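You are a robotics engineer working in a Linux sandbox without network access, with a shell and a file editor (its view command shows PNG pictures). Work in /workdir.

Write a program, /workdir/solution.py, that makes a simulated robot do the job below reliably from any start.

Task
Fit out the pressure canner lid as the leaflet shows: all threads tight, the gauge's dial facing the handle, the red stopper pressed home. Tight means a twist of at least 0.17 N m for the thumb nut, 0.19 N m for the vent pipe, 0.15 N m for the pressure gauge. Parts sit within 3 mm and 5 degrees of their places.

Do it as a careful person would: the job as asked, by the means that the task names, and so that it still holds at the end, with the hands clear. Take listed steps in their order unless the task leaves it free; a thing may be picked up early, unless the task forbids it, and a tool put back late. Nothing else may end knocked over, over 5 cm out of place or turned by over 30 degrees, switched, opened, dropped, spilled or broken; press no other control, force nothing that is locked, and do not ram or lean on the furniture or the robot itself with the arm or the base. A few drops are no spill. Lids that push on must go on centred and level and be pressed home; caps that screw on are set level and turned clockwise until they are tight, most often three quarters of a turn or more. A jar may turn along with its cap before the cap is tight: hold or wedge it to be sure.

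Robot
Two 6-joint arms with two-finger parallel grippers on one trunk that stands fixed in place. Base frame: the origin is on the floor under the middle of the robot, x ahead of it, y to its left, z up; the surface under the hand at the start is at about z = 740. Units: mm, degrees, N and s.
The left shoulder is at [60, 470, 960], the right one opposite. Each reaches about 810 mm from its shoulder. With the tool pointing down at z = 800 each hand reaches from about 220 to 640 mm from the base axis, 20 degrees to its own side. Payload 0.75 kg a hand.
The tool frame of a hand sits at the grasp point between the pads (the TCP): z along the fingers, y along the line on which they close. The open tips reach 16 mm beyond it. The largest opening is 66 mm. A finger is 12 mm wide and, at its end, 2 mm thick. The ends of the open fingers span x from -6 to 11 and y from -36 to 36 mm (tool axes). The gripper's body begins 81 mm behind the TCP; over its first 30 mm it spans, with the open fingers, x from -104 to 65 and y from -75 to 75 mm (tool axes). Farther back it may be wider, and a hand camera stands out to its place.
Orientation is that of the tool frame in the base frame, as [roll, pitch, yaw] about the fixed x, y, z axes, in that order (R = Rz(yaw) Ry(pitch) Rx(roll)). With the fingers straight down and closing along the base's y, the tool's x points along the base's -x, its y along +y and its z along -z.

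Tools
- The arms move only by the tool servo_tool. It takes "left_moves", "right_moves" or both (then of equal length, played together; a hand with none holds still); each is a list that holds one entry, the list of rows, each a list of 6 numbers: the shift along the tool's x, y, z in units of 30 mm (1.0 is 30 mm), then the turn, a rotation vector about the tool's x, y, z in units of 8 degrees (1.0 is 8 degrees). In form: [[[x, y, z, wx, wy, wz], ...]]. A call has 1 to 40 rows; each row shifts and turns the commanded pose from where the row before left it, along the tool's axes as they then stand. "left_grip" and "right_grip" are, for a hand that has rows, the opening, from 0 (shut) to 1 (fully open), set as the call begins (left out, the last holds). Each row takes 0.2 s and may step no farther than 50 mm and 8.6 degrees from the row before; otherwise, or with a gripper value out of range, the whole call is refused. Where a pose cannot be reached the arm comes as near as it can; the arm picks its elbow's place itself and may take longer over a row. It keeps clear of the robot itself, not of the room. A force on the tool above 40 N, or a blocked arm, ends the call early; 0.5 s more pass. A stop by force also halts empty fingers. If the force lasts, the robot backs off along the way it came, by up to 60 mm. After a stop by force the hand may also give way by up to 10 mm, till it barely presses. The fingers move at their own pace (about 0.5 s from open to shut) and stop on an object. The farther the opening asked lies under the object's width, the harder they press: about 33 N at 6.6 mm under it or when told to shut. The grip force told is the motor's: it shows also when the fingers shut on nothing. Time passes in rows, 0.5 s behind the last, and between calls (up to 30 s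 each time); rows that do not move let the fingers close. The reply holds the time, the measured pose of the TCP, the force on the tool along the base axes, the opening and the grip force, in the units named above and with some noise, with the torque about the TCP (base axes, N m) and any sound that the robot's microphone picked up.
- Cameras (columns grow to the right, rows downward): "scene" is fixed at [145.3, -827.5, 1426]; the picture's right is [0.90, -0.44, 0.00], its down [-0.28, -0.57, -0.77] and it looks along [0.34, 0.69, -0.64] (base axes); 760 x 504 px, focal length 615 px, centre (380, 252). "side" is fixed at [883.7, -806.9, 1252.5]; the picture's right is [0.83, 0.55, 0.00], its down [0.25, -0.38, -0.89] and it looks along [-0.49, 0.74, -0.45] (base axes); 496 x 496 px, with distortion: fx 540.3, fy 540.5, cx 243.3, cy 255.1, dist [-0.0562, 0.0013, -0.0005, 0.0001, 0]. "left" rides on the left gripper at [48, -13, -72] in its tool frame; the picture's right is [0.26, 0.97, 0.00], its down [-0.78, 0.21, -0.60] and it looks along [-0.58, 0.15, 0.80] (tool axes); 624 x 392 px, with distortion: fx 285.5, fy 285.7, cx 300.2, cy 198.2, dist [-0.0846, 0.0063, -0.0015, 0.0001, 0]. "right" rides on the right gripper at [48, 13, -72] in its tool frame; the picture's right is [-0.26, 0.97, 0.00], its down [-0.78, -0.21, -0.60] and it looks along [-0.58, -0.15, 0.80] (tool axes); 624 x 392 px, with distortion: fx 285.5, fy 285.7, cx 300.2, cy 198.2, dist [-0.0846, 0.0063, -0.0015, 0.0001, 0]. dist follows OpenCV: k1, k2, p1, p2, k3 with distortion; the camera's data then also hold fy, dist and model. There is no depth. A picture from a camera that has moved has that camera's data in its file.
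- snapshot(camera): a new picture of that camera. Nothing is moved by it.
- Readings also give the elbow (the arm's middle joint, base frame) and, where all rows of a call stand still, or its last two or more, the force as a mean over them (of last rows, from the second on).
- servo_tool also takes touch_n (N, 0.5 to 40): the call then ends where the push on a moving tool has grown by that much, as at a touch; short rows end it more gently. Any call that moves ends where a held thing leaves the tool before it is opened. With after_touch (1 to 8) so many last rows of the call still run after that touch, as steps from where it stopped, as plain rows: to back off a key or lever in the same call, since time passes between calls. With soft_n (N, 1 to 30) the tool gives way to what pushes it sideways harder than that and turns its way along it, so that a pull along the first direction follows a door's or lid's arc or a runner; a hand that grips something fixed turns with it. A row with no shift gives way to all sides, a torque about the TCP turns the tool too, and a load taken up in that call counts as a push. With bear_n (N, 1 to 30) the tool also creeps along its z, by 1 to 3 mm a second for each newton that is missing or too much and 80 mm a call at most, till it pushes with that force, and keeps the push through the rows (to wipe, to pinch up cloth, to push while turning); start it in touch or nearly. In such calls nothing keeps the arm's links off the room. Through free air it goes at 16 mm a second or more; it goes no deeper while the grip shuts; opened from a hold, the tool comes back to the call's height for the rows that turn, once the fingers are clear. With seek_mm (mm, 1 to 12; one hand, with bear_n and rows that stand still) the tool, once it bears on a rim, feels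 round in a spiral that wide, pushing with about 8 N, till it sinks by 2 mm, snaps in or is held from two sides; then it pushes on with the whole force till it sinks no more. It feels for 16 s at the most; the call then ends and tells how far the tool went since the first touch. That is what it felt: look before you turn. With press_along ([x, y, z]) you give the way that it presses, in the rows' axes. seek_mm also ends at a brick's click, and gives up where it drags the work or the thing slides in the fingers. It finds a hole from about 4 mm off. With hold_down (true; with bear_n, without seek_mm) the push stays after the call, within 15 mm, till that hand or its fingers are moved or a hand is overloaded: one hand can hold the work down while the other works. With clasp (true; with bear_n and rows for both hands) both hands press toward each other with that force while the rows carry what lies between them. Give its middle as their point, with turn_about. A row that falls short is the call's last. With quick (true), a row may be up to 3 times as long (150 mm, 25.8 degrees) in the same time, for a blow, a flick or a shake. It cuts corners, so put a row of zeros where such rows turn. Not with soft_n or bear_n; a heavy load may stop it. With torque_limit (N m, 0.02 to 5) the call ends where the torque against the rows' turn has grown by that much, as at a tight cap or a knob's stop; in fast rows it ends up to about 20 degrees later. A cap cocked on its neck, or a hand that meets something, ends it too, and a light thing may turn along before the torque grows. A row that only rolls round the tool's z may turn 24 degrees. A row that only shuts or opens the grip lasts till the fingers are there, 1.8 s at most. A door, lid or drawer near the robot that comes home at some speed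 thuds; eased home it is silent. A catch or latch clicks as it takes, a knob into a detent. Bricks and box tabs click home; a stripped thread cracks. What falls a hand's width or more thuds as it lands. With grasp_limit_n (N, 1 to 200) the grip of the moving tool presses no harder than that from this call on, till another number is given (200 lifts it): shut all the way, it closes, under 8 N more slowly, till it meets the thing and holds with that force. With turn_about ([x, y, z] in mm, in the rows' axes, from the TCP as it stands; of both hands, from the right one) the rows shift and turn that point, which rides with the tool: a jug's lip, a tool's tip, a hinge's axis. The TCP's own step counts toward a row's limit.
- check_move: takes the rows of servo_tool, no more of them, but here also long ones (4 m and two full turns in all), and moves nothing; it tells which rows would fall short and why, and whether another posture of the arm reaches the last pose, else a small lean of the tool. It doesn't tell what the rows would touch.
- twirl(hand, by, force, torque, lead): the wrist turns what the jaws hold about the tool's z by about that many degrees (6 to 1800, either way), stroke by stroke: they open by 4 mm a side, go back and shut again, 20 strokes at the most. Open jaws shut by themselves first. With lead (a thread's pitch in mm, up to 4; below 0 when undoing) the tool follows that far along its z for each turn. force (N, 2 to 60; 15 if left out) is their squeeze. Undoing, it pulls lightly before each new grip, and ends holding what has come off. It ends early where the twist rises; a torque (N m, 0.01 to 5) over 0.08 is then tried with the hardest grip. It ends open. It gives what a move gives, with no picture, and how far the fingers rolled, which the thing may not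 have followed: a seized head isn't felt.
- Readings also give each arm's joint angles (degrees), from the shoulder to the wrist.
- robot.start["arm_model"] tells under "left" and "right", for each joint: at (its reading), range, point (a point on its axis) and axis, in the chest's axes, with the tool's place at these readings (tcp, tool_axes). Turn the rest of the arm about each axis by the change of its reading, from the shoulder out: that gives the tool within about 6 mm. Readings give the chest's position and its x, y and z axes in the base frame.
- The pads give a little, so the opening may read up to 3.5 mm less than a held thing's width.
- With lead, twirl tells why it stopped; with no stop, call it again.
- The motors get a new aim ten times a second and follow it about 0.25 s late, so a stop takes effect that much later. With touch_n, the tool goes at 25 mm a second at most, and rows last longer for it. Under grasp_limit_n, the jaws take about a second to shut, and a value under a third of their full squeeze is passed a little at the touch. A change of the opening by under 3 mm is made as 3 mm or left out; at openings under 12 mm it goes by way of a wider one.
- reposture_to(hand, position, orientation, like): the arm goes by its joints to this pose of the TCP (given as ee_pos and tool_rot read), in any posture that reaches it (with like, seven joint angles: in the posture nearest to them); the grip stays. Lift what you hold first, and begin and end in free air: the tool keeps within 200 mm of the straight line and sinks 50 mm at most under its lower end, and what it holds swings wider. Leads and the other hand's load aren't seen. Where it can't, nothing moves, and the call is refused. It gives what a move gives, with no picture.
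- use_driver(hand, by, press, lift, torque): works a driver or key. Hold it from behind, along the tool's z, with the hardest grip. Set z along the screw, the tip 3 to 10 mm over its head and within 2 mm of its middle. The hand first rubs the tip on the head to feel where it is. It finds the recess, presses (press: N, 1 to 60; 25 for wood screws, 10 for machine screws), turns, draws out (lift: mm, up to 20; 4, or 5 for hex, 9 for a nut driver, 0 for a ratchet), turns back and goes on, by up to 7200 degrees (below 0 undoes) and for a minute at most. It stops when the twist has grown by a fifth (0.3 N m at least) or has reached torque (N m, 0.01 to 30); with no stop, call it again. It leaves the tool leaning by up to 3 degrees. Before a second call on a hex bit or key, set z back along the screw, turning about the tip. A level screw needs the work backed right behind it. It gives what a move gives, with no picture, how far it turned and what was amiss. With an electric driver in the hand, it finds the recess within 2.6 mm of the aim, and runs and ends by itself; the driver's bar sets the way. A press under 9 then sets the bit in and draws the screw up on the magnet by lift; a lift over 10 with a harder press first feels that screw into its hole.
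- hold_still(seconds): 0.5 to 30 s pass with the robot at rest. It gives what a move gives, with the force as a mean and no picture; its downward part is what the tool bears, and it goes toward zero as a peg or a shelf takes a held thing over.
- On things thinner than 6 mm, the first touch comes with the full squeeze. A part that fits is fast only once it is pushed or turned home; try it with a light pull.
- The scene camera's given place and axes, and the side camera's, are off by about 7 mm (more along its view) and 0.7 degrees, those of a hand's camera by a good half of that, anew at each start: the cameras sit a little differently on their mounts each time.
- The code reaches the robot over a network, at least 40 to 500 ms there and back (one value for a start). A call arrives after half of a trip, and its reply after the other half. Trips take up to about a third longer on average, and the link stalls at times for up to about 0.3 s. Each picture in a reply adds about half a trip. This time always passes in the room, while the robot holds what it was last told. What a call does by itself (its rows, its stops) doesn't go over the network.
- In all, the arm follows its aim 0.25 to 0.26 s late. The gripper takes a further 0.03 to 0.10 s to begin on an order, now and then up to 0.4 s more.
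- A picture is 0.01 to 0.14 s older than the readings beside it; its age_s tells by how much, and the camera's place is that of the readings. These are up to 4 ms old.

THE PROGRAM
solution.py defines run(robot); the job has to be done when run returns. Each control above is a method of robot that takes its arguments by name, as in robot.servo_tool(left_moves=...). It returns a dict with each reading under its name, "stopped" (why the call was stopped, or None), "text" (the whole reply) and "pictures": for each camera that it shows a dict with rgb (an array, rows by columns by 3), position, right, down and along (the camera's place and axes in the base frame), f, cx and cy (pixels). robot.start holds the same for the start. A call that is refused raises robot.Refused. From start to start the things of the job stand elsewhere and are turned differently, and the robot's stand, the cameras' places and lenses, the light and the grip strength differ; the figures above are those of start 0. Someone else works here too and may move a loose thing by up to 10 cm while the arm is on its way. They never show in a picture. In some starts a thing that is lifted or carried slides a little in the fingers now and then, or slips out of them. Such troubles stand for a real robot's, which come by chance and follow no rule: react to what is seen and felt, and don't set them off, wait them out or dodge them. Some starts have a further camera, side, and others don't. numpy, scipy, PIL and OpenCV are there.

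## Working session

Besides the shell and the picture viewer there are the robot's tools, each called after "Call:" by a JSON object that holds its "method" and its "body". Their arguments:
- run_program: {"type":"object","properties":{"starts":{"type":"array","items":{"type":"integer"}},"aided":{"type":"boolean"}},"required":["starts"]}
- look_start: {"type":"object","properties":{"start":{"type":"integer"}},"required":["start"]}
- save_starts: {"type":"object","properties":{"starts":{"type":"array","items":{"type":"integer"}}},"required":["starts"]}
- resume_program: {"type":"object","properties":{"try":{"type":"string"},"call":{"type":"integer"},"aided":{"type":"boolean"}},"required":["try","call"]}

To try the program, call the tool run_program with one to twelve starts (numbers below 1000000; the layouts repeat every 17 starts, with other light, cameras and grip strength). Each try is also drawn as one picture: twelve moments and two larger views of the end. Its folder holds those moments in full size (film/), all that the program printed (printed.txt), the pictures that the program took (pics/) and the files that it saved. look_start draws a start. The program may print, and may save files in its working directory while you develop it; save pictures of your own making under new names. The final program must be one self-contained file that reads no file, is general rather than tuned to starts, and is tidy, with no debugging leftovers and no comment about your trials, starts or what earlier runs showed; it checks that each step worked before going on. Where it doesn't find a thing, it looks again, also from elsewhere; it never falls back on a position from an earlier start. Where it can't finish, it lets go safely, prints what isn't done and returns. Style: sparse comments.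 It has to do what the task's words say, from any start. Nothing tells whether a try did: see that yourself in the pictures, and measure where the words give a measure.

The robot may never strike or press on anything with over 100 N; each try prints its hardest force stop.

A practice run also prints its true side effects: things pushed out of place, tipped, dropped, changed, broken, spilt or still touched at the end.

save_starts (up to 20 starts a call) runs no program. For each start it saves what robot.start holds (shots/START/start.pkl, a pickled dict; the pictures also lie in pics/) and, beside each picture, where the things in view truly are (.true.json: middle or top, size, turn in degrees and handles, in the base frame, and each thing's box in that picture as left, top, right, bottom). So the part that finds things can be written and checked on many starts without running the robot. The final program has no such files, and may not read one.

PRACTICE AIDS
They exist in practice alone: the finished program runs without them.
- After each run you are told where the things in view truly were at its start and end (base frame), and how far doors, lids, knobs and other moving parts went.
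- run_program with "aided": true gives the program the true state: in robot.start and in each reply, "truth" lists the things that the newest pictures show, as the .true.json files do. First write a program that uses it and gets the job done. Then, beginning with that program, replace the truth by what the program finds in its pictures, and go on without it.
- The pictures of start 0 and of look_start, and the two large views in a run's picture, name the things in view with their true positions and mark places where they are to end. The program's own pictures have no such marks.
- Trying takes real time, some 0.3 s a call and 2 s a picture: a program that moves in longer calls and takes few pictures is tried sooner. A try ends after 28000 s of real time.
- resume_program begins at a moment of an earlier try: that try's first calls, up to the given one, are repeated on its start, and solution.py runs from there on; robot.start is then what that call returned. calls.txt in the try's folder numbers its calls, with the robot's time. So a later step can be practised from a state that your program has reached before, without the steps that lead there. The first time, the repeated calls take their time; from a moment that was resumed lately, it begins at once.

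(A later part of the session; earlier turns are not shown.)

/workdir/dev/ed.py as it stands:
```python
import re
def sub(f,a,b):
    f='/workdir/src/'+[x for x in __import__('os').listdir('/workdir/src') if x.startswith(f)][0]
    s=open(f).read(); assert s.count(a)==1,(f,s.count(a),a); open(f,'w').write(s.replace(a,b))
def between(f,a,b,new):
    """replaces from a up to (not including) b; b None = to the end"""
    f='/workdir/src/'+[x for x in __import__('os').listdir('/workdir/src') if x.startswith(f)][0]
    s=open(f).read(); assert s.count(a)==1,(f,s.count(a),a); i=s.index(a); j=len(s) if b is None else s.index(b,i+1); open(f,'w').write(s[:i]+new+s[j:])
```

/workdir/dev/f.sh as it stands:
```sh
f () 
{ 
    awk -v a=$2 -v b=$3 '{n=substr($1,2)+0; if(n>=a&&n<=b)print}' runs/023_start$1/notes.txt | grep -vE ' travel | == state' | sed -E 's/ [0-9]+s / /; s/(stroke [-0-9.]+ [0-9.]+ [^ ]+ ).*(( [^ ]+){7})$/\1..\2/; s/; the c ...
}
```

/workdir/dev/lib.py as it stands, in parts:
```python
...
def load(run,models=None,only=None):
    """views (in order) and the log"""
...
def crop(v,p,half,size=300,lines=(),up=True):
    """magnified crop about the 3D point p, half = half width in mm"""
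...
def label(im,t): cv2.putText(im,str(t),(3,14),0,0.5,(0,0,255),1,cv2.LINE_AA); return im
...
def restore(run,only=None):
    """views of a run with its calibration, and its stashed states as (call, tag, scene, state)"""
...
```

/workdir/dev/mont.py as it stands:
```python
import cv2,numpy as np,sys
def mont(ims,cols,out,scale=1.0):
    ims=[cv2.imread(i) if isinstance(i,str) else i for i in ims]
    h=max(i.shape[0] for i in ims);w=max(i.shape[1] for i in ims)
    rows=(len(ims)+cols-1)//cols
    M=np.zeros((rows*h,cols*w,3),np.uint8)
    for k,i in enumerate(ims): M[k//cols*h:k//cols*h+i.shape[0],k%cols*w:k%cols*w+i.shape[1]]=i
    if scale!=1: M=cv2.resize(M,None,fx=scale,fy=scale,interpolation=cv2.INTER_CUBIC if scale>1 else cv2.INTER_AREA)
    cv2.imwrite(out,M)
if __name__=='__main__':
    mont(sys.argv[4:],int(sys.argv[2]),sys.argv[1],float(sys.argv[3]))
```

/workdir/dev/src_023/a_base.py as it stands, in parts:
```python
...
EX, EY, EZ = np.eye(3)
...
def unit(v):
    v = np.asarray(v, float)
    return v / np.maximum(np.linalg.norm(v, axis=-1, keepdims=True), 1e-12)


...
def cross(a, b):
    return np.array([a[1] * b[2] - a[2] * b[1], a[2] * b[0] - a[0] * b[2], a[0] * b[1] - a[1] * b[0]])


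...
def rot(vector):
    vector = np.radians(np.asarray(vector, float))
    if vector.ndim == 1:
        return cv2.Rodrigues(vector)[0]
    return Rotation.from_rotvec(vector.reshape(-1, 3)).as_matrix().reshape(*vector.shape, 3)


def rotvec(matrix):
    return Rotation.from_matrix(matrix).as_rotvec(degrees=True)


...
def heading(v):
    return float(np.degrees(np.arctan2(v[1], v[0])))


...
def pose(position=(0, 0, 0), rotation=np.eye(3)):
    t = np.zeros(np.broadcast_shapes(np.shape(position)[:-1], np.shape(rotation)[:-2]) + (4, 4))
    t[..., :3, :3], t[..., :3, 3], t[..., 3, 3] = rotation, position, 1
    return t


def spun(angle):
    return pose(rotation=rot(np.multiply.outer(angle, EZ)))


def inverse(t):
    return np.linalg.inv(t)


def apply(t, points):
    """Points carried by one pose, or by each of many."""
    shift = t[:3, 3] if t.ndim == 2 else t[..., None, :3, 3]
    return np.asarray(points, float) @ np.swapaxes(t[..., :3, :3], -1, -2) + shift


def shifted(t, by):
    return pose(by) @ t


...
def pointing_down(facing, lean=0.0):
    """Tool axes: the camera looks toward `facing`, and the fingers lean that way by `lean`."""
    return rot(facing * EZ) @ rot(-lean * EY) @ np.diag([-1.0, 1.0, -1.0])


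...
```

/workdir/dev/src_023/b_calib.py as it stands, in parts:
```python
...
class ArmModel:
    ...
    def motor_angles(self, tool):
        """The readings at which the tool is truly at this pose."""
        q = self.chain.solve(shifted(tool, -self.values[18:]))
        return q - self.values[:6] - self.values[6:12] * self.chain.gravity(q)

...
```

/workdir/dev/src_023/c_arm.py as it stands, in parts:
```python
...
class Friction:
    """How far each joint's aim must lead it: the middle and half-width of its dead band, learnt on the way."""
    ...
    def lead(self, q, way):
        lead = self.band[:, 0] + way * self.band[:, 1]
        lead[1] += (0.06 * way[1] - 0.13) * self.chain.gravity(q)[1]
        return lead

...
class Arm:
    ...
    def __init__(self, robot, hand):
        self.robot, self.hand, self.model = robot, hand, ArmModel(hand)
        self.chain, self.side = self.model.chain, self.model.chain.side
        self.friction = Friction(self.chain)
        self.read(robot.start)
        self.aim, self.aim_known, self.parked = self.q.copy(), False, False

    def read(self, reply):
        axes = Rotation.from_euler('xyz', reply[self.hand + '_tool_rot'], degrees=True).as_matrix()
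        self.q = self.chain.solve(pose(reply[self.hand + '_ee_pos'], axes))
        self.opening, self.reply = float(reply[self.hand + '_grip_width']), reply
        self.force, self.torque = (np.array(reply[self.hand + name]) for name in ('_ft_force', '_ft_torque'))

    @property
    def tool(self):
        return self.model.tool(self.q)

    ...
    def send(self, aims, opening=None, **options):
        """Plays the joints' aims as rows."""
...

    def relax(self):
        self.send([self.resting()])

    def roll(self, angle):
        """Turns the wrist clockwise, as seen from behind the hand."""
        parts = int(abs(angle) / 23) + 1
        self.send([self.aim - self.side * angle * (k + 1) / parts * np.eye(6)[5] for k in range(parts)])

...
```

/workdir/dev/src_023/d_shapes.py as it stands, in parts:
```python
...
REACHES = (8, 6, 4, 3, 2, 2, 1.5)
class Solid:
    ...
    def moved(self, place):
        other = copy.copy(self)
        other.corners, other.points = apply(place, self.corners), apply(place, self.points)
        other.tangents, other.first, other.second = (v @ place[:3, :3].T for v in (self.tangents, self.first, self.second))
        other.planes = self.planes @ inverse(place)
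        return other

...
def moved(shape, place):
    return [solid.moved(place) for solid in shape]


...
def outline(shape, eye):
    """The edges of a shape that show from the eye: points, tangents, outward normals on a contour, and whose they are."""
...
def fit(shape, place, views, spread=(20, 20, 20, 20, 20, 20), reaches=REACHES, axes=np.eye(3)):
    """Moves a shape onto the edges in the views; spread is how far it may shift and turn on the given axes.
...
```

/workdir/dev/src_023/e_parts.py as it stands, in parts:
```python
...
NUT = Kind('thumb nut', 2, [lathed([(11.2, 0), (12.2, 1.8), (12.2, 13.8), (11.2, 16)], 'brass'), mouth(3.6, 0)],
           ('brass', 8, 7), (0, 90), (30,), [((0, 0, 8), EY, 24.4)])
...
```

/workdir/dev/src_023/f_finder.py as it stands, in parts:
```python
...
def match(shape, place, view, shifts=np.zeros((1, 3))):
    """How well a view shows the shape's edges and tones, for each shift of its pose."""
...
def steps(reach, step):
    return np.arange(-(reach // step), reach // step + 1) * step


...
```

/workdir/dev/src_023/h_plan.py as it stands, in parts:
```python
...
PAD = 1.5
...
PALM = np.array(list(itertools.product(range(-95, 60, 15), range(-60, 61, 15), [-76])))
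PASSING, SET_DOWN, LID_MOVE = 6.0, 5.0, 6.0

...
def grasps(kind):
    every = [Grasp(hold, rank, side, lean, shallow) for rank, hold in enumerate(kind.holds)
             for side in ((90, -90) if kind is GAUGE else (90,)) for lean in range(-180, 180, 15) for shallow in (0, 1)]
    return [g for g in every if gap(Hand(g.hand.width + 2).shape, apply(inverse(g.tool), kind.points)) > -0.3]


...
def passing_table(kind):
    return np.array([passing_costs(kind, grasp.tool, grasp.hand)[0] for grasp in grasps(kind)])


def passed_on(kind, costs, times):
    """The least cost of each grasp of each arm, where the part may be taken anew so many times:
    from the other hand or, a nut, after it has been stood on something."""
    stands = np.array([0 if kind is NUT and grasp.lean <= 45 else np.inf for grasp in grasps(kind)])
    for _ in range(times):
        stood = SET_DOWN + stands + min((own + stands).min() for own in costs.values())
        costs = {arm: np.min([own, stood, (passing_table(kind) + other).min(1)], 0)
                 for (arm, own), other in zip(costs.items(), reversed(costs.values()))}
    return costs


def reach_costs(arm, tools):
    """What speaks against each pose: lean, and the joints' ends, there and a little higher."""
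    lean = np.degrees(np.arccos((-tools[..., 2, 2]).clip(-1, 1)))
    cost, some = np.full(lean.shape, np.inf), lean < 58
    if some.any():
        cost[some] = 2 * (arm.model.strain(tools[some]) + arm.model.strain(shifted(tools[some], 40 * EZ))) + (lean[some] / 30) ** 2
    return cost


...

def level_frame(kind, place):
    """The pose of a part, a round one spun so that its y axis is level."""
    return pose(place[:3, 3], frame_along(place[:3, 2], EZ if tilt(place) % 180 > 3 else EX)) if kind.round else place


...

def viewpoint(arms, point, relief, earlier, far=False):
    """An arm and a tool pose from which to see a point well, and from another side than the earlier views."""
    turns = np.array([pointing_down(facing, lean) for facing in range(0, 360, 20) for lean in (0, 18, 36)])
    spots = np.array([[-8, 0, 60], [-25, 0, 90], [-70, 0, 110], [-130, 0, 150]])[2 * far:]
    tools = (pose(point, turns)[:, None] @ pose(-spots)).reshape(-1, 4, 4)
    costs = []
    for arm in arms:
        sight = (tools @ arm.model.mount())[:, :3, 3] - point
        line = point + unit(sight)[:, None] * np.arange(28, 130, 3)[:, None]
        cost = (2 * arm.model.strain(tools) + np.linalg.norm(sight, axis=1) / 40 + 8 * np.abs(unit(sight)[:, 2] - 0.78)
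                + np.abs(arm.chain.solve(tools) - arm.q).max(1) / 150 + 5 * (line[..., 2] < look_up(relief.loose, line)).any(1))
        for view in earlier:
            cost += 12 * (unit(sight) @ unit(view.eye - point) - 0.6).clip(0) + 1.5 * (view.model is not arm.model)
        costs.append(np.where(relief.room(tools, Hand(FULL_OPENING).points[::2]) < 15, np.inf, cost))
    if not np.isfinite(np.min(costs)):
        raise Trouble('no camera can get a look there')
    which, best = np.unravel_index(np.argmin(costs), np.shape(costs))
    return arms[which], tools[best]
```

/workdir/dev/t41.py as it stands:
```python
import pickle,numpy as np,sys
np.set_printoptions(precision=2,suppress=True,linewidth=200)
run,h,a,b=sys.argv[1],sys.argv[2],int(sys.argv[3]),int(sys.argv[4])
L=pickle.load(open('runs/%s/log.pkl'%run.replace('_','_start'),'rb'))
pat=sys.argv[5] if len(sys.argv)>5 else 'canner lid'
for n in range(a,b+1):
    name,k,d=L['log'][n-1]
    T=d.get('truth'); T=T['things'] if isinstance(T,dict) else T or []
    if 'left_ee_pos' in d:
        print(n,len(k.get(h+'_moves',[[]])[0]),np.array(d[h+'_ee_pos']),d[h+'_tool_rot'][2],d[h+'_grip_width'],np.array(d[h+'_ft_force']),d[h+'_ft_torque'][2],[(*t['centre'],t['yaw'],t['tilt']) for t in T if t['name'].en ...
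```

```bash
cd /workdir; cat > dev/t42.py <<'E'
import pickle,numpy as np,sys
np.set_printoptions(precision=1,suppress=True,linewidth=200)
run,a,b=sys.argv[1],int(sys.argv[2]),int(sys.argv[3])
L=pickle.load(open('runs/%s/log.pkl'%run.replace('_','_start'),'rb'))
o=[]
for n in range(a,b+1):
    name,k,d=L['log'][n-1]
    T=d.get('truth'); T=T['things'] if isinstance(T,dict) else T or []
    h='left' if 'left_moves' in k else 'right' if 'right_moves' in k else None
    if h and d[h+'_grip_width']<60:
        g=[t for t in T if 'gauge' in t['name']]
        print(n,'%.1f %.1f F%.1f T%.2f'%(d[h+'_ee_pos'][2],d[h+'_tool_rot'][2],d[h+'_ft_force'][2],d[h+'_ft_torque'][2]),[(t['centre'][2],t['yaw'],t['tilt']) for t in g], d.get('heard') or '',end=' | ')
    elif h: print()
E
python3 dev/t42.py 023_7 1036 1047 | grep .; echo; python3 dev/t42.py 023_11 1192 1222| grep .; echo; python3 dev/t42.py 023_11 1512 1543| grep .; echo; python3 dev/t42.py 023_5 1246 1277| grep .; echo;  python3 dev/t42.py 023_5 1815 1845| grep .
```

```text
1038 839.0 92.2 F6.7 T0.02 [(829.0, -173.0, 0)]  | 1039 839.0 117.0 F4.3 T-0.01 [(829.0, -149.0, 0)]  | 1040 839.0 142.5 F4.8 T-0.08 [(829.0, -123.0, 0)]  | 1041 839.1 167.9 F4.8 T-0.08 [(829.0, -98.0, 0)]  | 1042 839.1 -166.5 F5.0 T-0.05 [(829.0, -73.0, 0)]  | 1043 839.2 -141.4 F4.3 T-0.05 [(829.0, -47.0, 1)]  | 1044 839.0 -115.7 F5.9 T-0.05 [(829.0, -22.0, 1)]  | 1045 839.1 -115.6 F2.1 T0.04 [(829.0, -22.0, 1)]  | 1046 841.1 -115.7 F-8.2 T0.01 [(831.0, -22.0, 1)]  | 1047 840.6 -115.7 F-0.8 T0.01 [(831.0, -22.0, 1)]  | 

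1195 838.6 -155.7 F8.1 T0.00 [(828.0, -66.0, 0)]  | 1196 838.7 -126.3 F1.9 T-0.09 [(828.0, -36.0, 0)]  | 1197 838.7 -96.1 F7.2 T-0.09 [(828.0, -6.0, 0)]  | 1198 838.8 -66.1 F6.4 T-0.07 [(828.0, 24.0, 0)]  | 1199 838.7 -35.8 F6.9 T-0.02 [(828.0, 54.0, 0)]  | 1200 838.7 -5.7 F4.3 T-0.05 [(829.0, 84.0, 0)]  | 1201 838.7 24.5 F6.9 T-0.01 [(829.0, 114.0, 0)]  | 1202 838.8 24.7 F-4.3 T0.01 [(829.0, 114.0, 0)]  | 1203 841.3 24.7 F-16.6 T0.05 [(831.0, 114.0, 1)]  | 1204 840.9 24.7 F-7.1 T0.02 [(831.0, 114.0, 1)]  | 
1213 837.8 -154.8 F6.4 T-0.07 [(829.0, 115.0, 0)]  | 1214 837.9 -128.4 F4.6 T-0.08 [(829.0, 141.0, 0)]  | 1215 837.9 -101.5 F8.4 T-0.01 [(829.0, 168.0, 0)]  | 1216 837.9 -74.7 F8.1 T-0.05 [(829.0, -165.0, 0)]  | 1217 838.0 -47.7 F5.9 T-0.04 [(829.0, -138.0, 0)]  | 1218 837.9 -20.8 F2.4 T-0.05 [(829.0, -111.0, 0)]  | 1219 838.0 5.9 F2.6 T-0.03 [(829.0, -84.0, 0)]  | 1220 838.0 6.0 F-1.7 T0.01 [(829.0, -84.0, 0)]  | 1221 844.6 6.0 F-6.8 T0.05 [(836.0, -84.0, 0)]  | 

1516 835.4 -153.9 F-6.4 T-0.01 [(828.0, -63.0, 0)]  | 1517 835.4 -132.3 F-2.3 T-0.10 [(828.0, -41.0, 0)]  | 1518 835.5 -109.9 F-0.6 T-0.06 [(828.0, -19.0, 0)]  | 1519 835.7 -87.7 F-2.1 T-0.10 [(829.0, 3.0, 0)]  | 1520 835.8 -65.3 F-1.9 T-0.02 [(829.0, 25.0, 0)]  | 1521 835.9 -42.9 F-2.3 T-0.02 [(829.0, 48.0, 0)]  | 1522 835.8 -20.8 F-0.5 T-0.07 [(829.0, 70.0, 0)]  | 1523 835.7 -20.8 F0.1 T0.01 [(829.0, 70.0, 0)]  | 1524 837.1 -20.7 F-9.4 T-0.01 [(830.0, 70.0, 0)]  | 1525 836.1 -20.6 F-0.2 T0.01 [(829.0, 70.0, 0)]  | 
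1534 837.9 160.4 F6.1 T0.01 [(829.0, 70.0, 0)]  | 1535 838.0 -175.2 F0.9 T-0.07 [(829.0, 94.0, 0)]  | 1536 837.9 -150.0 F3.9 T-0.09 [(829.0, 120.0, 0)]  | 1537 838.0 -124.7 F0.9 T-0.06 [(829.0, 145.0, 0)]  | 1538 838.1 -99.6 F2.7 T-0.02 [(829.0, 170.0, 0)]  | 1539 838.2 -74.5 F6.3 T-0.05 [(829.0, -165.0, 0)]  | 1540 838.0 -49.7 F7.2 T-0.13 [(829.0, -140.0, 0)]  | 1541 838.7 -49.5 F-2.5 T0.02 [(830.0, -140.0, 0)]  | 1542 845.3 -49.5 F-5.1 T0.00 [(837.0, -140.0, 0)]  | 

1249 841.6 98.4 F6.4 T0.00 [(829.0, -170.0, 0)]  | 1250 841.6 107.7 F8.5 T-0.14 [(829.0, -161.0, 0)]  | 1251 841.6 117.9 F6.0 T-0.09 [(829.0, -151.0, 0)]  | 1252 841.6 127.9 F5.0 T-0.10 [(829.0, -141.0, 0)]  | 1253 841.5 138.1 F10.0 T-0.07 [(829.0, -131.0, 0)]  | 1254 841.4 147.9 F8.0 T-0.10 [(829.0, -121.0, 0)]  | 1255 841.5 158.1 F5.8 T-0.07 [(829.0, -111.0, 0)]  | 1256 841.5 158.3 F-1.4 T0.03 [(829.0, -111.0, 0)]  | 1257 844.1 158.3 F-7.4 T0.01 [(832.0, -111.0, 0)]  | 1258 843.7 158.3 F0.1 T0.01 [(831.0, -111.0, 0)]  | 
1267 842.2 -21.6 F5.5 T-0.03 [(830.0, -110.0, 2)]  | 1268 842.2 -11.7 F5.2 T-0.03 [(830.0, -100.0, 2)]  | 1269 842.2 -1.6 F3.1 T0.03 [(830.0, -90.0, 2)]  | 1270 842.2 8.2 F2.9 T0.01 [(830.0, -80.0, 2)]  | 1271 842.3 18.2 F6.1 T-0.08 [(830.0, -70.0, 2)]  | 1272 842.2 28.2 F2.3 T-0.03 [(830.0, -60.0, 2)]  | 1273 842.3 38.3 F6.1 T-0.04 [(830.0, -50.0, 2)]  | 1274 843.1 38.3 F-2.6 T0.06 [(831.0, -50.0, 2)]  | 1275 844.8 38.3 F-6.0 T0.00 [(833.0, -50.0, 2)]  | 1276 845.2 38.3 F0.2 T-0.04 [(833.0, -50.0, 2)]  | 

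1815 842.5 -21.6 F0.6 T0.03 [(831.0, -110.0, 0)]  | 1816 842.7 -11.7 F0.3 T-0.07 [(831.0, -101.0, 0)]  | 1817 843.0 -1.6 F-4.4 T-0.01 [(831.0, -90.0, 0)]  | 1818 843.1 8.3 F-3.8 T-0.01 [(832.0, -81.0, 0)]  | 1819 844.3 18.2 F-4.5 T-0.03 [(832.0, -71.0, 0)]  | 1820 844.8 28.4 F-2.9 T-0.01 [(833.0, -61.0, 0)]  | 1821 845.1 38.2 F-2.9 T-0.02 [(834.0, -51.0, 1)]  | 1822 844.8 38.4 F-2.1 T0.05 [(833.0, -51.0, 1)]  | 1823 845.7 38.4 F-6.8 T-0.04 [(834.0, -51.0, 0)]  | 1824 845.9 38.4 F-1.0 T-0.04 [(834.0, -51.0, 0)]  | 
1835 843.4 38.6 F-0.3 T0.03 [(829.0, -51.0, 0)]  | 1836 843.7 48.4 F-0.2 T-0.04 [(830.0, -41.0, 0)]  | 1837 843.9 58.3 F0.2 T-0.02 [(830.0, -31.0, 0)]  | 1838 843.9 68.5 F0.8 T-0.06 [(830.0, -21.0, 0)]  | 1839 844.0 78.5 F-0.2 T-0.01 [(830.0, -11.0, 0)]  | 1840 844.3 88.4 F0.7 T-0.05 [(830.0, -1.0, 0)]  | 1841 844.7 98.5 F-0.3 T0.00 [(831.0, 9.0, 0)]  | 1842 843.6 98.6 F-0.4 T0.02 [(830.0, 9.0, 0)]  | 1843 845.8 98.5 F-6.4 T-0.04 [(832.0, 9.0, 0)]  | 1844 846.0 98.5 F-1.0 T-0.02 [(832.0, 9.0, 0)]  | 
```

```bash
cd /workdir; cat > /tmp/p1.py <<'E'
exec(open('/workdir/dev/ed.py').read())
# arm
sub('c_',"""        self.friction = Friction(self.chain)
        self.read(robot.start)""","""        self.friction, self.snaps = Friction(self.chain), 0
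        self.read(robot.start)""")
sub('c_',"""for name in ('_ft_force', '_ft_torque'))
""","""for name in ('_ft_force', '_ft_torque'))
        self.snaps += 'snap' in (reply.get('heard') or '')
""")
sub('c_',"""    def relax(self):""","""    def push(self, tool, force):
        \"\"\"Bears straight down, from the height that the tool has got to on the vertical through a pose.\"\"\"
        q = self.model.motor_angles(shifted(tool, (self.tool - tool)[2, 3] * EZ))
        bend = self.bend(q, -force * EZ)
        self.send([q + self.friction.lead(q, np.sign(bend) * (np.abs(bend) > 0.01)) + bend] * 2)

    def relax(self):""")
sub('c_',"""    def roll(self, angle):
        \"\"\"Turns the wrist clockwise, as seen from behind the hand.\"\"\"
        parts = int(abs(angle) / 23) + 1""","""    def roll(self, angle, pace=23):
        \"\"\"Turns the wrist clockwise, as seen from behind the hand.\"\"\"
        parts = int(abs(angle) / pace) + 1""")
# planning
between('h_','def passed_on(','def reach_costs','''def passed_on(kind, costs, times, crossing):
    """The least cost of each grasp of each arm, where the part may be taken anew so many times: from the other hand
    or, a nut, after it has been stood on something; `crossing` is the added cost of a spot that both arms reach."""
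    stands = np.array([0 if kind is NUT and grasp.lean <= 45 else np.inf for grasp in grasps(kind)])
    for _ in range(times):
        costs = {arm: np.min([own, (passing_table(kind) + other).min(1),
                              SET_DOWN + stands + min((own + stands).min(), (other + stands).min() + crossing)], 0)
                 for (arm, own), other in zip(costs.items(), reversed(costs.values()))}
    return costs


''')
sub('h_',"PASSING, SET_DOWN, LID_MOVE = 6.0, 5.0, 6.0","PASSING, SET_DOWN = 6.0, 5.0")
sub('h_','''def level_frame(''','''def overhead_costs(arm, points):
    """The cost of bringing a hand straight down on each point."""
    return reach_costs(arm, pose(points)[:, None] @ spun(np.arange(0.0, 360, 60)) @ pose(rotation=pointing_down(0))).min(1)


def level_frame(''')
sub('h_',"""            cost += 12 * (unit(sight) @ unit(view.eye - point) - 0.6).clip(0) + 1.5 * (view.model is not arm.model)
""","""            alike = unit(sight) @ unit(view.eye - point)
            cost += 12 * (alike - 0.6).clip(0) + 6 * (alike > 0.97) + 1.5 * (view.model is not arm.model)
""")
sub('h_',"def viewpoint(arms, point, relief, earlier, far=False):","def viewpoint(arms, point, relief, earlier, far=False, clear=28):")
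sub('h_',"np.arange(28, 130, 3)","np.arange(clear, 130, 3)")
E
python3 /tmp/p1.py; sed -n 1,150p src/d_shapes.py | grep -n "^def \|^class " 
```

```text
8:class Solid:
48:def lathed(profile, tone=None, place=np.eye(4), sides=32, spacing=2.0):
54:def rod(radius, low, high, tone=None, at=(0, 0), **options):
58:def block(x, y, z, tone=None, spacing=2.0):
62:def moved(shape, place):
66:def edge_points(shape):
70:def gap(shape, points):
75:def outline(shape, eye):
91:def sample(image, pixels):
98:def edge_strength(view, pixels, normals, steps):
105:def edge_misses(shape, place, view, reach):
129:def fit(shape, place, views, spread=(20, 20, 20, 20, 20, 20), reaches=REACHES, axes=np.eye(3)):
150:def fingers(opening, travel=0.0):
```

```bash
cd /workdir; . dev/f.sh; f 11 1689 1800 | grep -E 'pick|direct|hand over|hold|insert'; f 11 146 200 | grep -E 'pick|direct|hand over|put'; f 11 371 470 | grep -E 'pick|direct|hand over|put';  f 5 1318 1450 | grep -E 'pick|direct|hand over|put|found|locate'
```

```text
#1697 pick stopper left 6.69 (0, 0, 13.5) lean 30.00 30.00
#1704 hold stopper fresh 0.97 [3.0 0.2 17.1] [-0.2 0.2 -0.1] [-0.1 -0.9 0.0] 18.70
#1706 hold stopper  1.02 [3.0 0.2 17.1] [0.0 0.0 0.0] [0.0 -0.1 -0.0] 18.70
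#1706 direct left inf 28.71
#1706 hand over stopper left [378.5 -50.5 892.1] (0, 0, 13.5) 165.00 147.95
#1709 hold stopper  0.94 [2.9 0.1 17.3] [-0.1 -0.0 0.2] [0.2 0.0 -0.1] 18.70
#1726 hold stopper fresh 1.39 [3.2 0.6 6.8] [-0.3 0.6 -0.2] [0.3 -0.8 0.2] 19.10
#1728 direct right inf 164.30
#1728 hand over stopper right [381.7 -50.5 892.0] (0, 0, 13.5) 30.00 146.19
#1731 hold stopper  1.40 [3.2 0.8 6.8] [0.0 0.2 -0.0] [-0.1 -0.1 0.0] 18.70
#1747 hold stopper fresh 0.78 [3.6 0.4 14.6] [-0.3 0.3 -0.2] [-0.3 -0.5 0.2] 18.70
#1749 direct left inf 29.35
#1749 hand over stopper left [378.5 -50.5 892.1] (0, 0, 13.5) 165.00 147.49
#1752 hold stopper  0.81 [3.6 0.5 14.6] [0.0 0.1 -0.0] [0.2 -0.0 -0.1] 18.70
#1768 hold stopper fresh 1.40 [3.3 0.8 7.2] [1.0 0.7 0.6] [0.6 -0.5 0.1] 19.10
#1770 direct right inf 164.31
#1770 hand over stopper right [381.7 -50.5 892.0] (0, 0, 13.5) 30.00 145.97
#1773 hold stopper  1.36 [3.3 1.1 7.2] [-0.0 0.2 -0.0] [0.3 0.0 0.1] 18.70
#1790 hold stopper fresh 0.86 [3.0 0.4 13.9] [-0.6 0.4 -0.3] [-0.0 0.9 0.0] 18.70
#1792 direct left 4.88 30.73
#1796 hold stopper  0.88 [3.0 0.2 13.9] [-0.0 -0.2 -0.0] [0.0 -0.1 0.0] 18.70
#154 pick thumb nut left 5.08 (0, 0, 8) lean 0.40 0.00
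#167 direct left inf 0.93
#167 put down thumb nut 0.93 [366.0 0.0 739.7] 0.00
#180 pick thumb nut right 0.09 (0, 0, 8) lean 0.60 0.00
#192 direct right inf 15.03
#192 put down thumb nut 1.10 [402.0 -216.0 739.7] 0.00
#419 pick thumb nut left 7.47 (0, 0, 8) lean 8.88 180.00
#428 direct left inf 179.50
#428 hand over thumb nut left [404.6 -31.1 920.0] (0, 0, 8) 0.00 179.50
#449 direct right inf 16.10
#449 put down thumb nut 0.68 [357.0 -27.0 775.9] 0.00
#463 pick thumb nut right 0.62 (0, 0, 8) lean 2.80 0.00
#1394 found gauge 1.12 [379.9 226.6 765.0] 90.19
#1394 found weight ring 1.68 [389.8 -290.7 753.4] 0.00
#1394 found weight ring 1.57 [449.0 -403.9 754.9] 0.00
#1394 found regulator 1.32 [309.3 -296.2 773.0] 0.01
#1394 found stopper 1.71 [328.8 164.1 757.6] 0.00
#1400 locate gauge 1.08 1.06 [-0.2 0.5 0.8] 90.19 90.69 91.88
#1400 pick gauge left 14.65 (0, 0, 46.1) lean 10.33 90.00
#1409 direct left inf 90.96
#1409 hand over gauge left [384.7 -35.5 872.6] (0, 0, 7) 180.00 89.04
#1430 direct right inf 179.74
#1430 hand over gauge right [380.0 -38.0 890.1] (0, 0, 46.1) 0.00 179.74
```

```bash
cd /workdir; . dev/f.sh; f 11 180 200 ; python3 dev/t41.py 023_11 right 186 196 nut | cut -c1-200; f 11 440 452;  python3 dev/t41.py 023_11 right 443 452 nut | cut -c1-200
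```

```text
#180 locate thumb nut 1.43 1.42 [-0.9 0.1 0.8] 0.20 0.60 0.00
#180 pick thumb nut right 0.09 (0, 0, 8) lean 0.60 0.00
#185 last look 1.53 [0.9 -1.6 -0.0] 0.03
#189 shut [0.3 0.3 0.5] 23.40 24.40
#190 hold thumb nut fresh 0.89 [1.9 0.8 10.1] [0.4 0.8 0.2] [0.3 -15.3 0.0] 23.40
#192 hold thumb nut  1.14 [1.9 1.0 10.1] [0.0 0.2 -0.0] [0.1 0.1 0.0] 23.40
#192 direct right inf 15.03
#192 put down thumb nut 1.10 [402.0 -216.0 739.7] 0.00
#195 hold thumb nut  1.06 [2.0 0.9 10.0] [0.0 -0.0 -0.2] [0.1 0.1 0.0] 23.40
186 3 [369.1  -6.4 770.8] 14.8 35.9 [-1.9 -1.8  3.9] 0.03 [(312.0, 124.0, 748.0, -104.0, 180), (368.0, -2.0, 748.0, 57.0, 0)] 
187 4 [370.8  -5.9 759.5] 15.0 35.9 [-0.4 -1.9  3.5] -0.02 [(312.0, 124.0, 748.0, -104.0, 180), (368.0, -2.0, 748.0, 57.0, 0)] 
188 2 [368.8  -6.2 756.4] 14.8 35.9 [ -9.1 -13.9   3. ] -0.01 [(312.0, 124.0, 748.0, -104.0, 180), (368.0, -2.0, 748.0, 57.0, 0)] 
189 1 [368.7  -6.  756.4] 14.8 23.4 [-6.2 -9.1  3. ] 0.01 [(312.0, 124.0, 748.0, -104.0, 180), (368.0, -3.0, 748.0, 57.0, 0)] 
191 8 [372.5   0.4 808.8] 14.9 23.4 [ 7.   9.7 -6. ] 0.02 [(312.0, 124.0, 748.0, -104.0, 180), (373.0, 4.0, 800.0, 57.0, 2)] 
193 16 [ 401.4 -218.6  781.3] -46.1 23.4 [1.2 1.6 3.9] -0.09 [(312.0, 124.0, 748.0, -104.0, 180), (404.0, -218.0, 773.0, -2.0, 16)] 
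194 0 [ 401.3 -218.7  781.1] -46.1 23.4 [ 1.  -0.1  3.9] -0.13 [(312.0, 124.0, 748.0, -104.0, 180), (404.0, -218.0, 772.0, -2.0, 16)] 
196 4 [ 398.8 -217.5  761.6] -46.0 23.4 [0.5 1.7 3.9] -0.14 [(312.0, 124.0, 748.0, -104.0, 180), (401.0, -216.0, 753.0, -2.0, 15)] 
#441 sees 0.68 [0.0 -0.2 0.1] 0.54 [1.0 1.0 1.0 1.0 1.0 1.0 1.0]
#444 shut [0.0 -0.3 0.1] 24.20 24.40
#447 hold thumb nut fresh 0.77 [2.9 1.1 11.2] [1.3 1.1 0.8] [0.1 -16.2 -0.0] 24.20
#449 direct right inf 16.10
#449 put down thumb nut 0.68 [357.0 -27.0 775.9] 0.00
443 4 [415.1 -57.5 917.2] -160.5 35.9 [-6.6 -4.6  3.6] 0.24 [(408.0, -40.0, 917.0, 172.0, 90), (463.0, -82.0, 818.0, 171.0, 0)] 
444 1 [415.  -57.2 916.9] -160.1 24.2 [-7.2 -3.7  4.7] -0.07 [(408.0, -40.0, 917.0, 172.0, 90), (463.0, -82.0, 818.0, 171.0, 0)] 
445 0 [415.1 -57.2 916.7] -160.1 23.8 [-5.6 -3.7  4.5] 0.0 [(409.0, -39.0, 916.0, 175.0, 90), (463.0, -82.0, 818.0, 171.0, 0)] 
446 0 [415.2 -57.1 916.7] -159.9 23.8 [-5.7 -2.2  3.7] -0.01 [(409.0, -39.0, 916.0, 175.0, 90), (463.0, -82.0, 818.0, 171.0, 0)] 
448 0 [415.4 -56.8 916.6] -159.7 23.8 [-3.2 -2.3  4.3] -0.01 [(409.0, -39.0, 916.0, 175.0, 90), (463.0, -82.0, 818.0, 171.0, 0)] 
449 0 [415.5 -56.8 916.5] -159.7 23.8 [-3.8 -1.4  3.4] -0.02 [(409.0, -39.0, 916.0, 175.0, 90), (463.0, -82.0, 818.0, 171.0, 0)] 
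450 40 [361.7 -14.5 971.2] -13.2 23.8 [-1.  -3.7  1.3] -0.08 [(367.0, -10.0, 962.0, 38.0, 24), (463.0, -82.0, 818.0, 171.0, 0)] 
451 6 [353.1 -30.1 814.9] -8.1 23.8 [ -5.2 -10.4   1.2] 0.09 [(356.0, -27.0, 805.0, 40.0, 16), (463.0, -82.0, 818.0, 171.0, 0)] 
452 0 [353.1 -30.  814.8] -8.1 23.8 [-4.6 -9.   0.8] 0.1 [(356.0, -27.0, 805.0, 40.0, 16), (463.0, -82.0, 818.0, 171.0, 0)] 
```

```bash
cd /workdir; cat dev/show.py; python3 dev/show.py 3 4 380 023_11 190 192 447 207 2>&1 | tail -3
```

```text
# show.py run cols scale call[:half] ...   pictures with the kept overlays; half = crop about the overlay
import sys,glob,pickle,cv2,numpy as np,os
sys.path.insert(0,'/workdir/dev')
from mont import mont
run=sys.argv[1]; cols=int(sys.argv[2]); size=int(sys.argv[3]); ims=[]; cache={}
for a in sys.argv[4:]:
    if '_' in a: run=a; continue
    d=glob.glob('/workdir/runs/'+run.replace('_','_start'))[0]
    if d not in cache: cache[d]=pickle.load(open(d+'/log.pkl','rb'))
    L=cache[d]; shots=[n+1 for n,l in enumerate(L['log']) for c in l[2]['pictures']]
    pngs=[f for f in sorted(glob.glob(d+'/pics/*.png'),key=lambda f:int(os.path.basename(f).split('_')[0])) if not os.path.basename(f).startswith('000')]
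    mode=a[-1] if a[-1] in 'cdnm' else ''; n=int(a.rstrip('cdnm')); k=max(i for i,s in enumerate(shots) if s<=n); n=shots[k]
    im=cv2.imread(pngs[k]); K=[x[1] for x in L['kept'] if x[0]==n]
    if mode in('c','d','m') and K:
        u=K[0]; c=(u.min(0)+u.max(0))/2; h=max((u.max(0)-u.min(0)).max()*(0.8 if mode!='d' else 1.6),40); s=size/(2*h); w=hh=size
    else: c=np.array([312,196.]); s=size/624; w,hh=size,int(392*s)
    M=np.array([[-s,0,w/2+s*c[0]],[0,-s,hh/2+s*c[1]]]); im=cv2.warpAffine(im,M,(w,hh),flags=cv2.INTER_CUBIC)
    if mode not in('n','m'):
        for u,col in zip(K,[(255,0,255),(0,255,0),(0,200,255)]*3):
            for x in u@M[:,:2].T+M[:,2]:
                if np.abs(x).max()<5000: cv2.circle(im,tuple(np.round(x*8).astype(int).tolist()),5,col,-1,cv2.LINE_AA,3)
    cv2.putText(im,run+' #%d'%n,(3,14),0,0.5,(0,0,255),1,cv2.LINE_AA); ims.append(im)
mont(ims,cols,'/workdir/v/a.png')
```

```bash
cd /workdir; python3 dev/show.py x 3 380 023_11 190c 190m 207c 447c 447m 473c && echo ok
```

```text
ok
```

View /workdir/v/a.png

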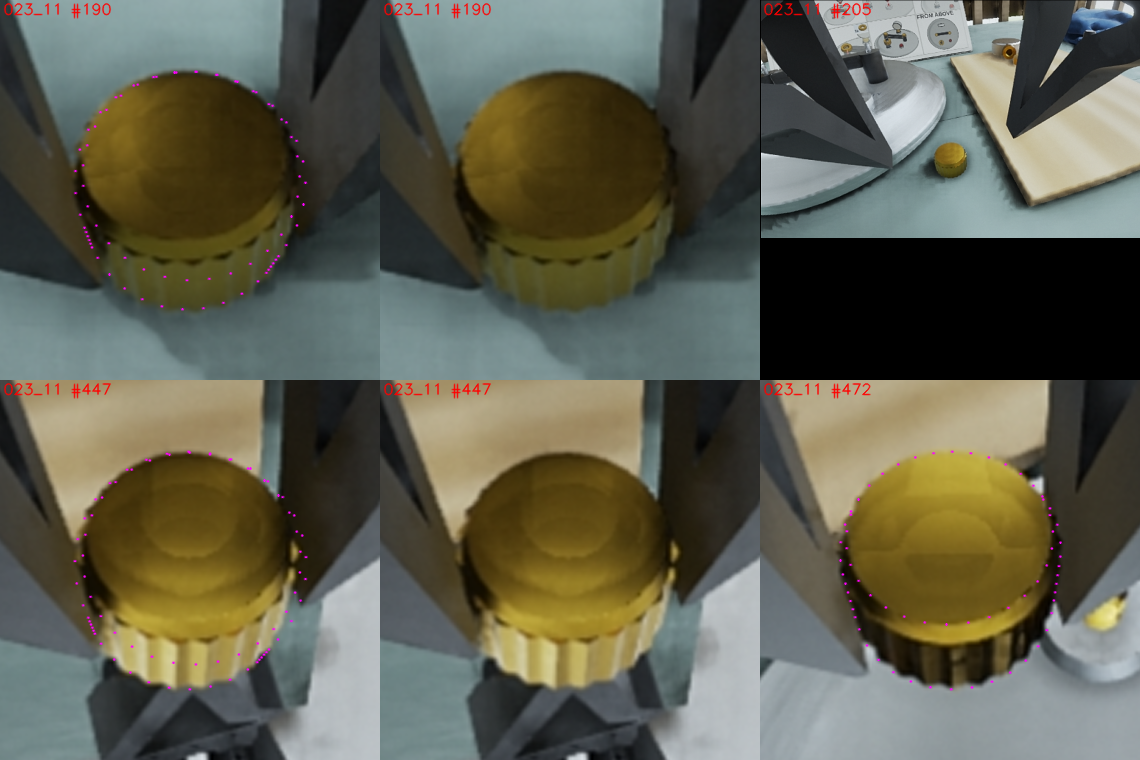

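```bash
cd /workdir; cat > dev/t43.py <<'E'
exec(open('/workdir/dev/lib.py').read())
V,L,mod,S=restore('023_11',only=lambda n:n in(190,447,472))
for view in V:
    kind=NUT
    for base in ([1.5,0,10.5],):
        in_hand=inverse(next(g for g in grasps(NUT) if g.screws and g.cost==0).tool)
        pad=view.tool@pose([PAD,0,11]); way=cross(EY,apply(inverse(pad),view.eye)); axes=pad[:3,:3]@rot(heading(way[::-2])*EY)
        on_pad,shifts=inverse(pad)@view.tool@in_hand,np.outer(steps(3,1),axes[:,2])
        shape=moved(kind.shape,on_pad)
        for sw in (0,-8,8,-16,16,-26):
            start=pad@pose(rotation=rot([0,sw,0])); start=shifted(start,shifts[match(shape,start,view,shifts).argmax()])
            place,share,_=fit(shape,start,[view],(0.15,0.6,2,1.5,2,1.5),REACHES[2:],axes)
            print(view.call,sw,'%.2f %.2f = %.2f'%(share,match(shape,place,view)[0],share/2+match(shape,place,view)[0]),(inverse(pad)@place)[:3,3],rotvec((inverse(pad)@place)[:3,:3]))
E
python3 dev/t43.py; sed -n 72,148p src/d_shapes.py
```

```text
190 0 0.40 0.43 = 0.63 [-0.03  0.11 -0.02] [-0.07  0.27  0.  ]
190 -8 0.81 0.69 = 1.09 [0.09 0.82 0.06] [ 0.33 -8.1   0.01]
190 8 0.47 0.47 = 0.70 [0.26 0.34 0.14] [ 0.04  7.06 -0.01]
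190 -16 0.56 0.73 = 1.00 [0.01 0.74 0.01] [  0.23 -15.18   0.02]
190 16 0.49 0.48 = 0.72 [-0.13  0.12 -0.08] [-0.02 15.64  0.01]
190 -26 0.36 0.51 = 0.69 [-0.56  0.44 -0.31] [  0.23 -26.     0.05]
447 0 0.44 0.39 = 0.61 [1.58 0.4  0.9 ] [ 0.13 -0.63  0.  ]
447 -8 0.44 0.36 = 0.58 [0.95 0.07 0.55] [ 0.08 -7.8   0.  ]
447 8 0.41 0.40 = 0.61 [1.48 0.19 0.84] [ 0.01  8.25 -0.01]
447 -16 0.59 0.61 = 0.90 [1.21 1.07 0.71] [  0.25 -16.42   0.  ]
447 16 0.44 0.37 = 0.59 [ 1.14 -0.13  0.65] [-0.07 16.29  0.01]
447 -26 0.34 0.45 = 0.62 [1.03 0.46 0.6 ] [  0.29 -25.94   0.07]
472 0 0.69 0.58 = 0.92 [-1.03  0.48 -0.58] [ 0.45 -0.06 -0.  ]
472 -8 0.80 0.70 = 1.10 [-1.07  0.64 -0.6 ] [ 0.08 -9.12  0.  ]
472 8 0.46 0.51 = 0.74 [-1.16  0.12 -0.66] [ 0.03  8.09 -0.01]
472 -16 0.55 0.69 = 0.96 [-1.22  0.57 -0.7 ] [  0.2  -15.29   0.02]
472 16 0.51 0.52 = 0.78 [-1.32  0.08 -0.76] [-0.08 16.03  0.02]
472 -26 0.37 0.42 = 0.60 [-1.74  0.25 -0.99] [  0.1  -25.94   0.02]
    return np.min([(points @ s.planes[:, :3].T + s.planes[:, 3]).max(-1).min(-1) for s in shape], 0)


def outline(shape, eye):
    """The edges of a shape that show from the eye: points, tangents, outward normals on a contour, and whose they are."""
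    found = []
    for k, solid in enumerate(shape):
        toward = eye - solid.points
        first, second = (toward * solid.first).sum(1), (toward * solid.second).sum(1)
        contour = (first > 0) != (second > 0)
        shown = contour | (solid.sharp & (first > 0))
        outward = unit(solid.first + solid.second) * contour[:, None]
        found.append(np.column_stack([solid.points, solid.tangents, outward, np.full(len(shown), k)])[shown])
    found = np.vstack(found)
    for k, solid in enumerate(shape):
        found = found[~solid.hides(eye, found[:, :3]) | (found[:, 9] == k)]
    return found[:, :3], found[:, 3:6], found[:, 6:9], found[:, 9].astype(int)


def sample(image, pixels):
    pixels = np.asarray(pixels, np.float32)
    if pixels.ndim == 2:
        return sample(image, pixels[:, None])[:, 0]
    return cv2.remap(image, pixels, None, cv2.INTER_LINEAR)


def edge_strength(view, pixels, normals, steps):
    at = pixels[:, None] + steps[:, None] * normals[:, None]
    gx, gy = sample(view.slope_x, at), sample(view.slope_y, at)
    nx, ny = normals[:, :1, None], normals[:, 1:, None]
    return np.sqrt(np.maximum(((gx * nx + gy * ny) ** 2 - (gx * ny - gy * nx) ** 2).sum(2), 0))


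def edge_misses(shape, place, view, reach):
    """For each edge point in view: where it is, how its pixel moves across the edge, how far the nearest
    edge in the picture lies, and how clear that is."""
    points, tangents, outward, owner = outline(shape, apply(inverse(place), view.eye))
    points, tangents = apply(place, points), tangents @ place[:3, :3].T
    pixels = view.project(points)
    keep = view.shows(pixels)
    if keep.sum() < 4:
        return np.zeros((0, 3)), np.zeros((0, 3)), np.zeros(0), np.zeros(0), np.zeros(0, int)
    points, tangents, pixels, owner = points[keep], tangents[keep], pixels[keep], owner[keep]
    slopes = (view.project(points[:, None] + 0.1 * np.eye(3)) - pixels[:, None]) / 0.1
    along = np.einsum('ni,nij->nj', tangents, slopes)
    normals = unit(along[:, ::-1] * [1, -1])
    steps = np.arange(-np.ceil(reach) - 1, np.ceil(reach) + 1.1, 1.0)
    strength = edge_strength(view, pixels, normals, steps)
    before, middle, after = strength[:, :-2], strength[:, 1:-1], strength[:, 2:]
    offsets = steps[1:-1] + 0.5 * (before - after) / np.minimum(before - 2 * middle + after, -1e-3)
    clear = middle ** 2 / (middle ** 2 + view.faint ** 2) * ((middle >= before) & (middle > after))
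    best = (clear * np.exp(-(offsets / reach) ** 2)).argmax(1)
    rows = np.arange(len(best))
    return (points, np.einsum('nij,nj->ni', slopes, normals), np.clip(offsets[rows, best], -20, 20),
            clear[rows, best], owner)


def fit(shape, place, views, spread=(20, 20, 20, 20, 20, 20), reaches=REACHES, axes=np.eye(3)):
    """Moves a shape onto the edges in the views; spread is how far it may shift and turn on the given axes.
    Returns the pose, the share of its edges that were found, and the covariance."""
    start, frame = place, np.kron(np.eye(2), axes)
    prior = frame @ np.diag(1 / np.square(spread)) @ frame.T
    for reach in reaches:
        found = [edge_misses(shape, place, view, reach) for view in views]
        points, slopes, misses, clear, _ = (np.concatenate(part) for part in zip(*found))
        if len(points) < 8:
            return start, 0.0, np.linalg.inv(prior)
        jacobian = np.hstack([slopes, np.radians(np.cross(points - place[:3, 3], slopes))])
        drift = np.r_[place[:3, 3] - start[:3, 3], rotvec(place[:3, :3] @ start[:3, :3].T)]
        step = np.zeros(6)
        for scale in (reach, reach / 2, reach / 3):
            weights = 0.5 * clear / (1 + ((misses - jacobian @ step) / scale) ** 2) ** 2
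            normal = jacobian.T @ (weights[:, None] * jacobian) + prior
            step = np.linalg.solve(normal, jacobian.T @ (weights * misses) - prior @ drift)
        place = pose(place[:3, 3] + step[:3], rot(step[3:]) @ place[:3, :3])
    return place, float((clear * np.exp(-(misses - jacobian @ step) ** 2 / 2)).mean()), np.linalg.inv(normal)
```

```bash
cd /workdir; cat >> dev/t43.py <<'E'
ims=[]
for view in V:
    pad=view.tool@pose([PAD,0,11]); way=cross(EY,apply(inverse(pad),view.eye)); axes=pad[:3,:3]@rot(heading(way[::-2])*EY)
    for sw,sp in ((0,0.6),(0,2),(-8,0.6)):
        start=pad@pose(rotation=rot([0,sw,0])); start=shifted(start,shifts[match(shape,start,view,shifts).argmax()])
        place,share,_=fit(shape,start,[view],(0.15,sp,2,1.5,2,1.5),REACHES[2:],axes)
        P=apply(place,outline(shape,apply(inverse(place),view.eye))[0])
        ims.append(label(crop(view,pad[:3,3],18,360,[(P,(255,0,255))]),'%d %d %.2f'%(view.call,sw,share)))
mont(ims,3,'/workdir/v/a.png'); print(REACHES)
E
python3 dev/t43.py | tail -1; sed -n 1,60p src/d_shapes.py
```

```text
(8, 6, 4, 3, 2, 2, 1.5)


# ---------------------------------------------------------------- shapes, and fitting them to pictures

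REACHES = (8, 6, 4, 3, 2, 2, 1.5)


class Solid:
    """A convex piece: its planes, and points along its edges with the two faces that meet there."""

    def __init__(self, corners, tone=None, spacing=2.0):
        hull = ConvexHull(corners)
        self.corners, self.tone = hull.points[hull.vertices], tone
        self.planes = np.unique(hull.equations.round(5), axis=0)
        normals, edges = hull.equations[:, :3], []
        for face, k in itertools.product(range(len(normals)), range(3)):
            other = hull.neighbors[face, k]
            if other > face and normals[face] @ normals[other] < 0.99999:
                a, b = hull.points[np.delete(hull.simplices[face], k)]
                count = max(1, round(norm(b - a) / spacing))
                edges += [(a + (b - a) * (n + 0.5) / count, b - a, normals[face], normals[other]) for n in range(count)]
        self.points, tangents, self.first, self.second = np.array(edges).transpose(1, 0, 2)
        self.tangents, self.sharp = unit(tangents), (self.first * self.second).sum(1) < 0.8

    def moved(self, place):
        other = copy.copy(self)
        other.corners, other.points = apply(place, self.corners), apply(place, self.points)
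        other.tangents, other.first, other.second = (v @ place[:3, :3].T for v in (self.tangents, self.first, self.second))
        other.planes = self.planes @ inverse(place)
        return other

    def top(self, x, y):
        """The height of its upper side over a grid; 0 beside it."""
        high, low = np.full(x.shape, np.inf), np.zeros(x.shape)
        for a, b, c, d in self.planes:
            level = -(a * x + b * y + d) / (c if abs(c) > 1e-4 else 1e-4)
            high, low = (high, np.maximum(low, level)) if c < -1e-4 else (np.minimum(high, level), low)
        return np.where(high > low, high, 0)

    def hides(self, eye, points):
        start = self.planes[:, :3] @ eye + self.planes[:, 3] + 0.02
        end = points @ self.planes[:, :3].T + self.planes[:, 3] + 0.02
        crossing = start / np.where(start == end, 1e-9, start - end)
        enter = np.where(start >= end, crossing, 0).max(1)
        return enter < np.where(start < end, crossing, 1).min(1).clip(max=1) - 0.002


def lathed(profile, tone=None, place=np.eye(4), sides=32, spacing=2.0):
    """A solid turned about z from pairs of radius and height."""
    ring = np.array([bearing(360 * k / sides) for k in range(sides)]) * (1 + (np.pi / sides) ** 2 / 2)
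    return Solid(apply(place, np.vstack([radius * ring + z * EZ for radius, z in profile])), tone, spacing)


def rod(radius, low, high, tone=None, at=(0, 0), **options):
    return lathed([(radius, low), (radius, high)], tone, pose([*at, 0]), **options)


def block(x, y, z, tone=None, spacing=2.0):
    return Solid(np.array(list(itertools.product(x, y, z)), float), tone, spacing)
```

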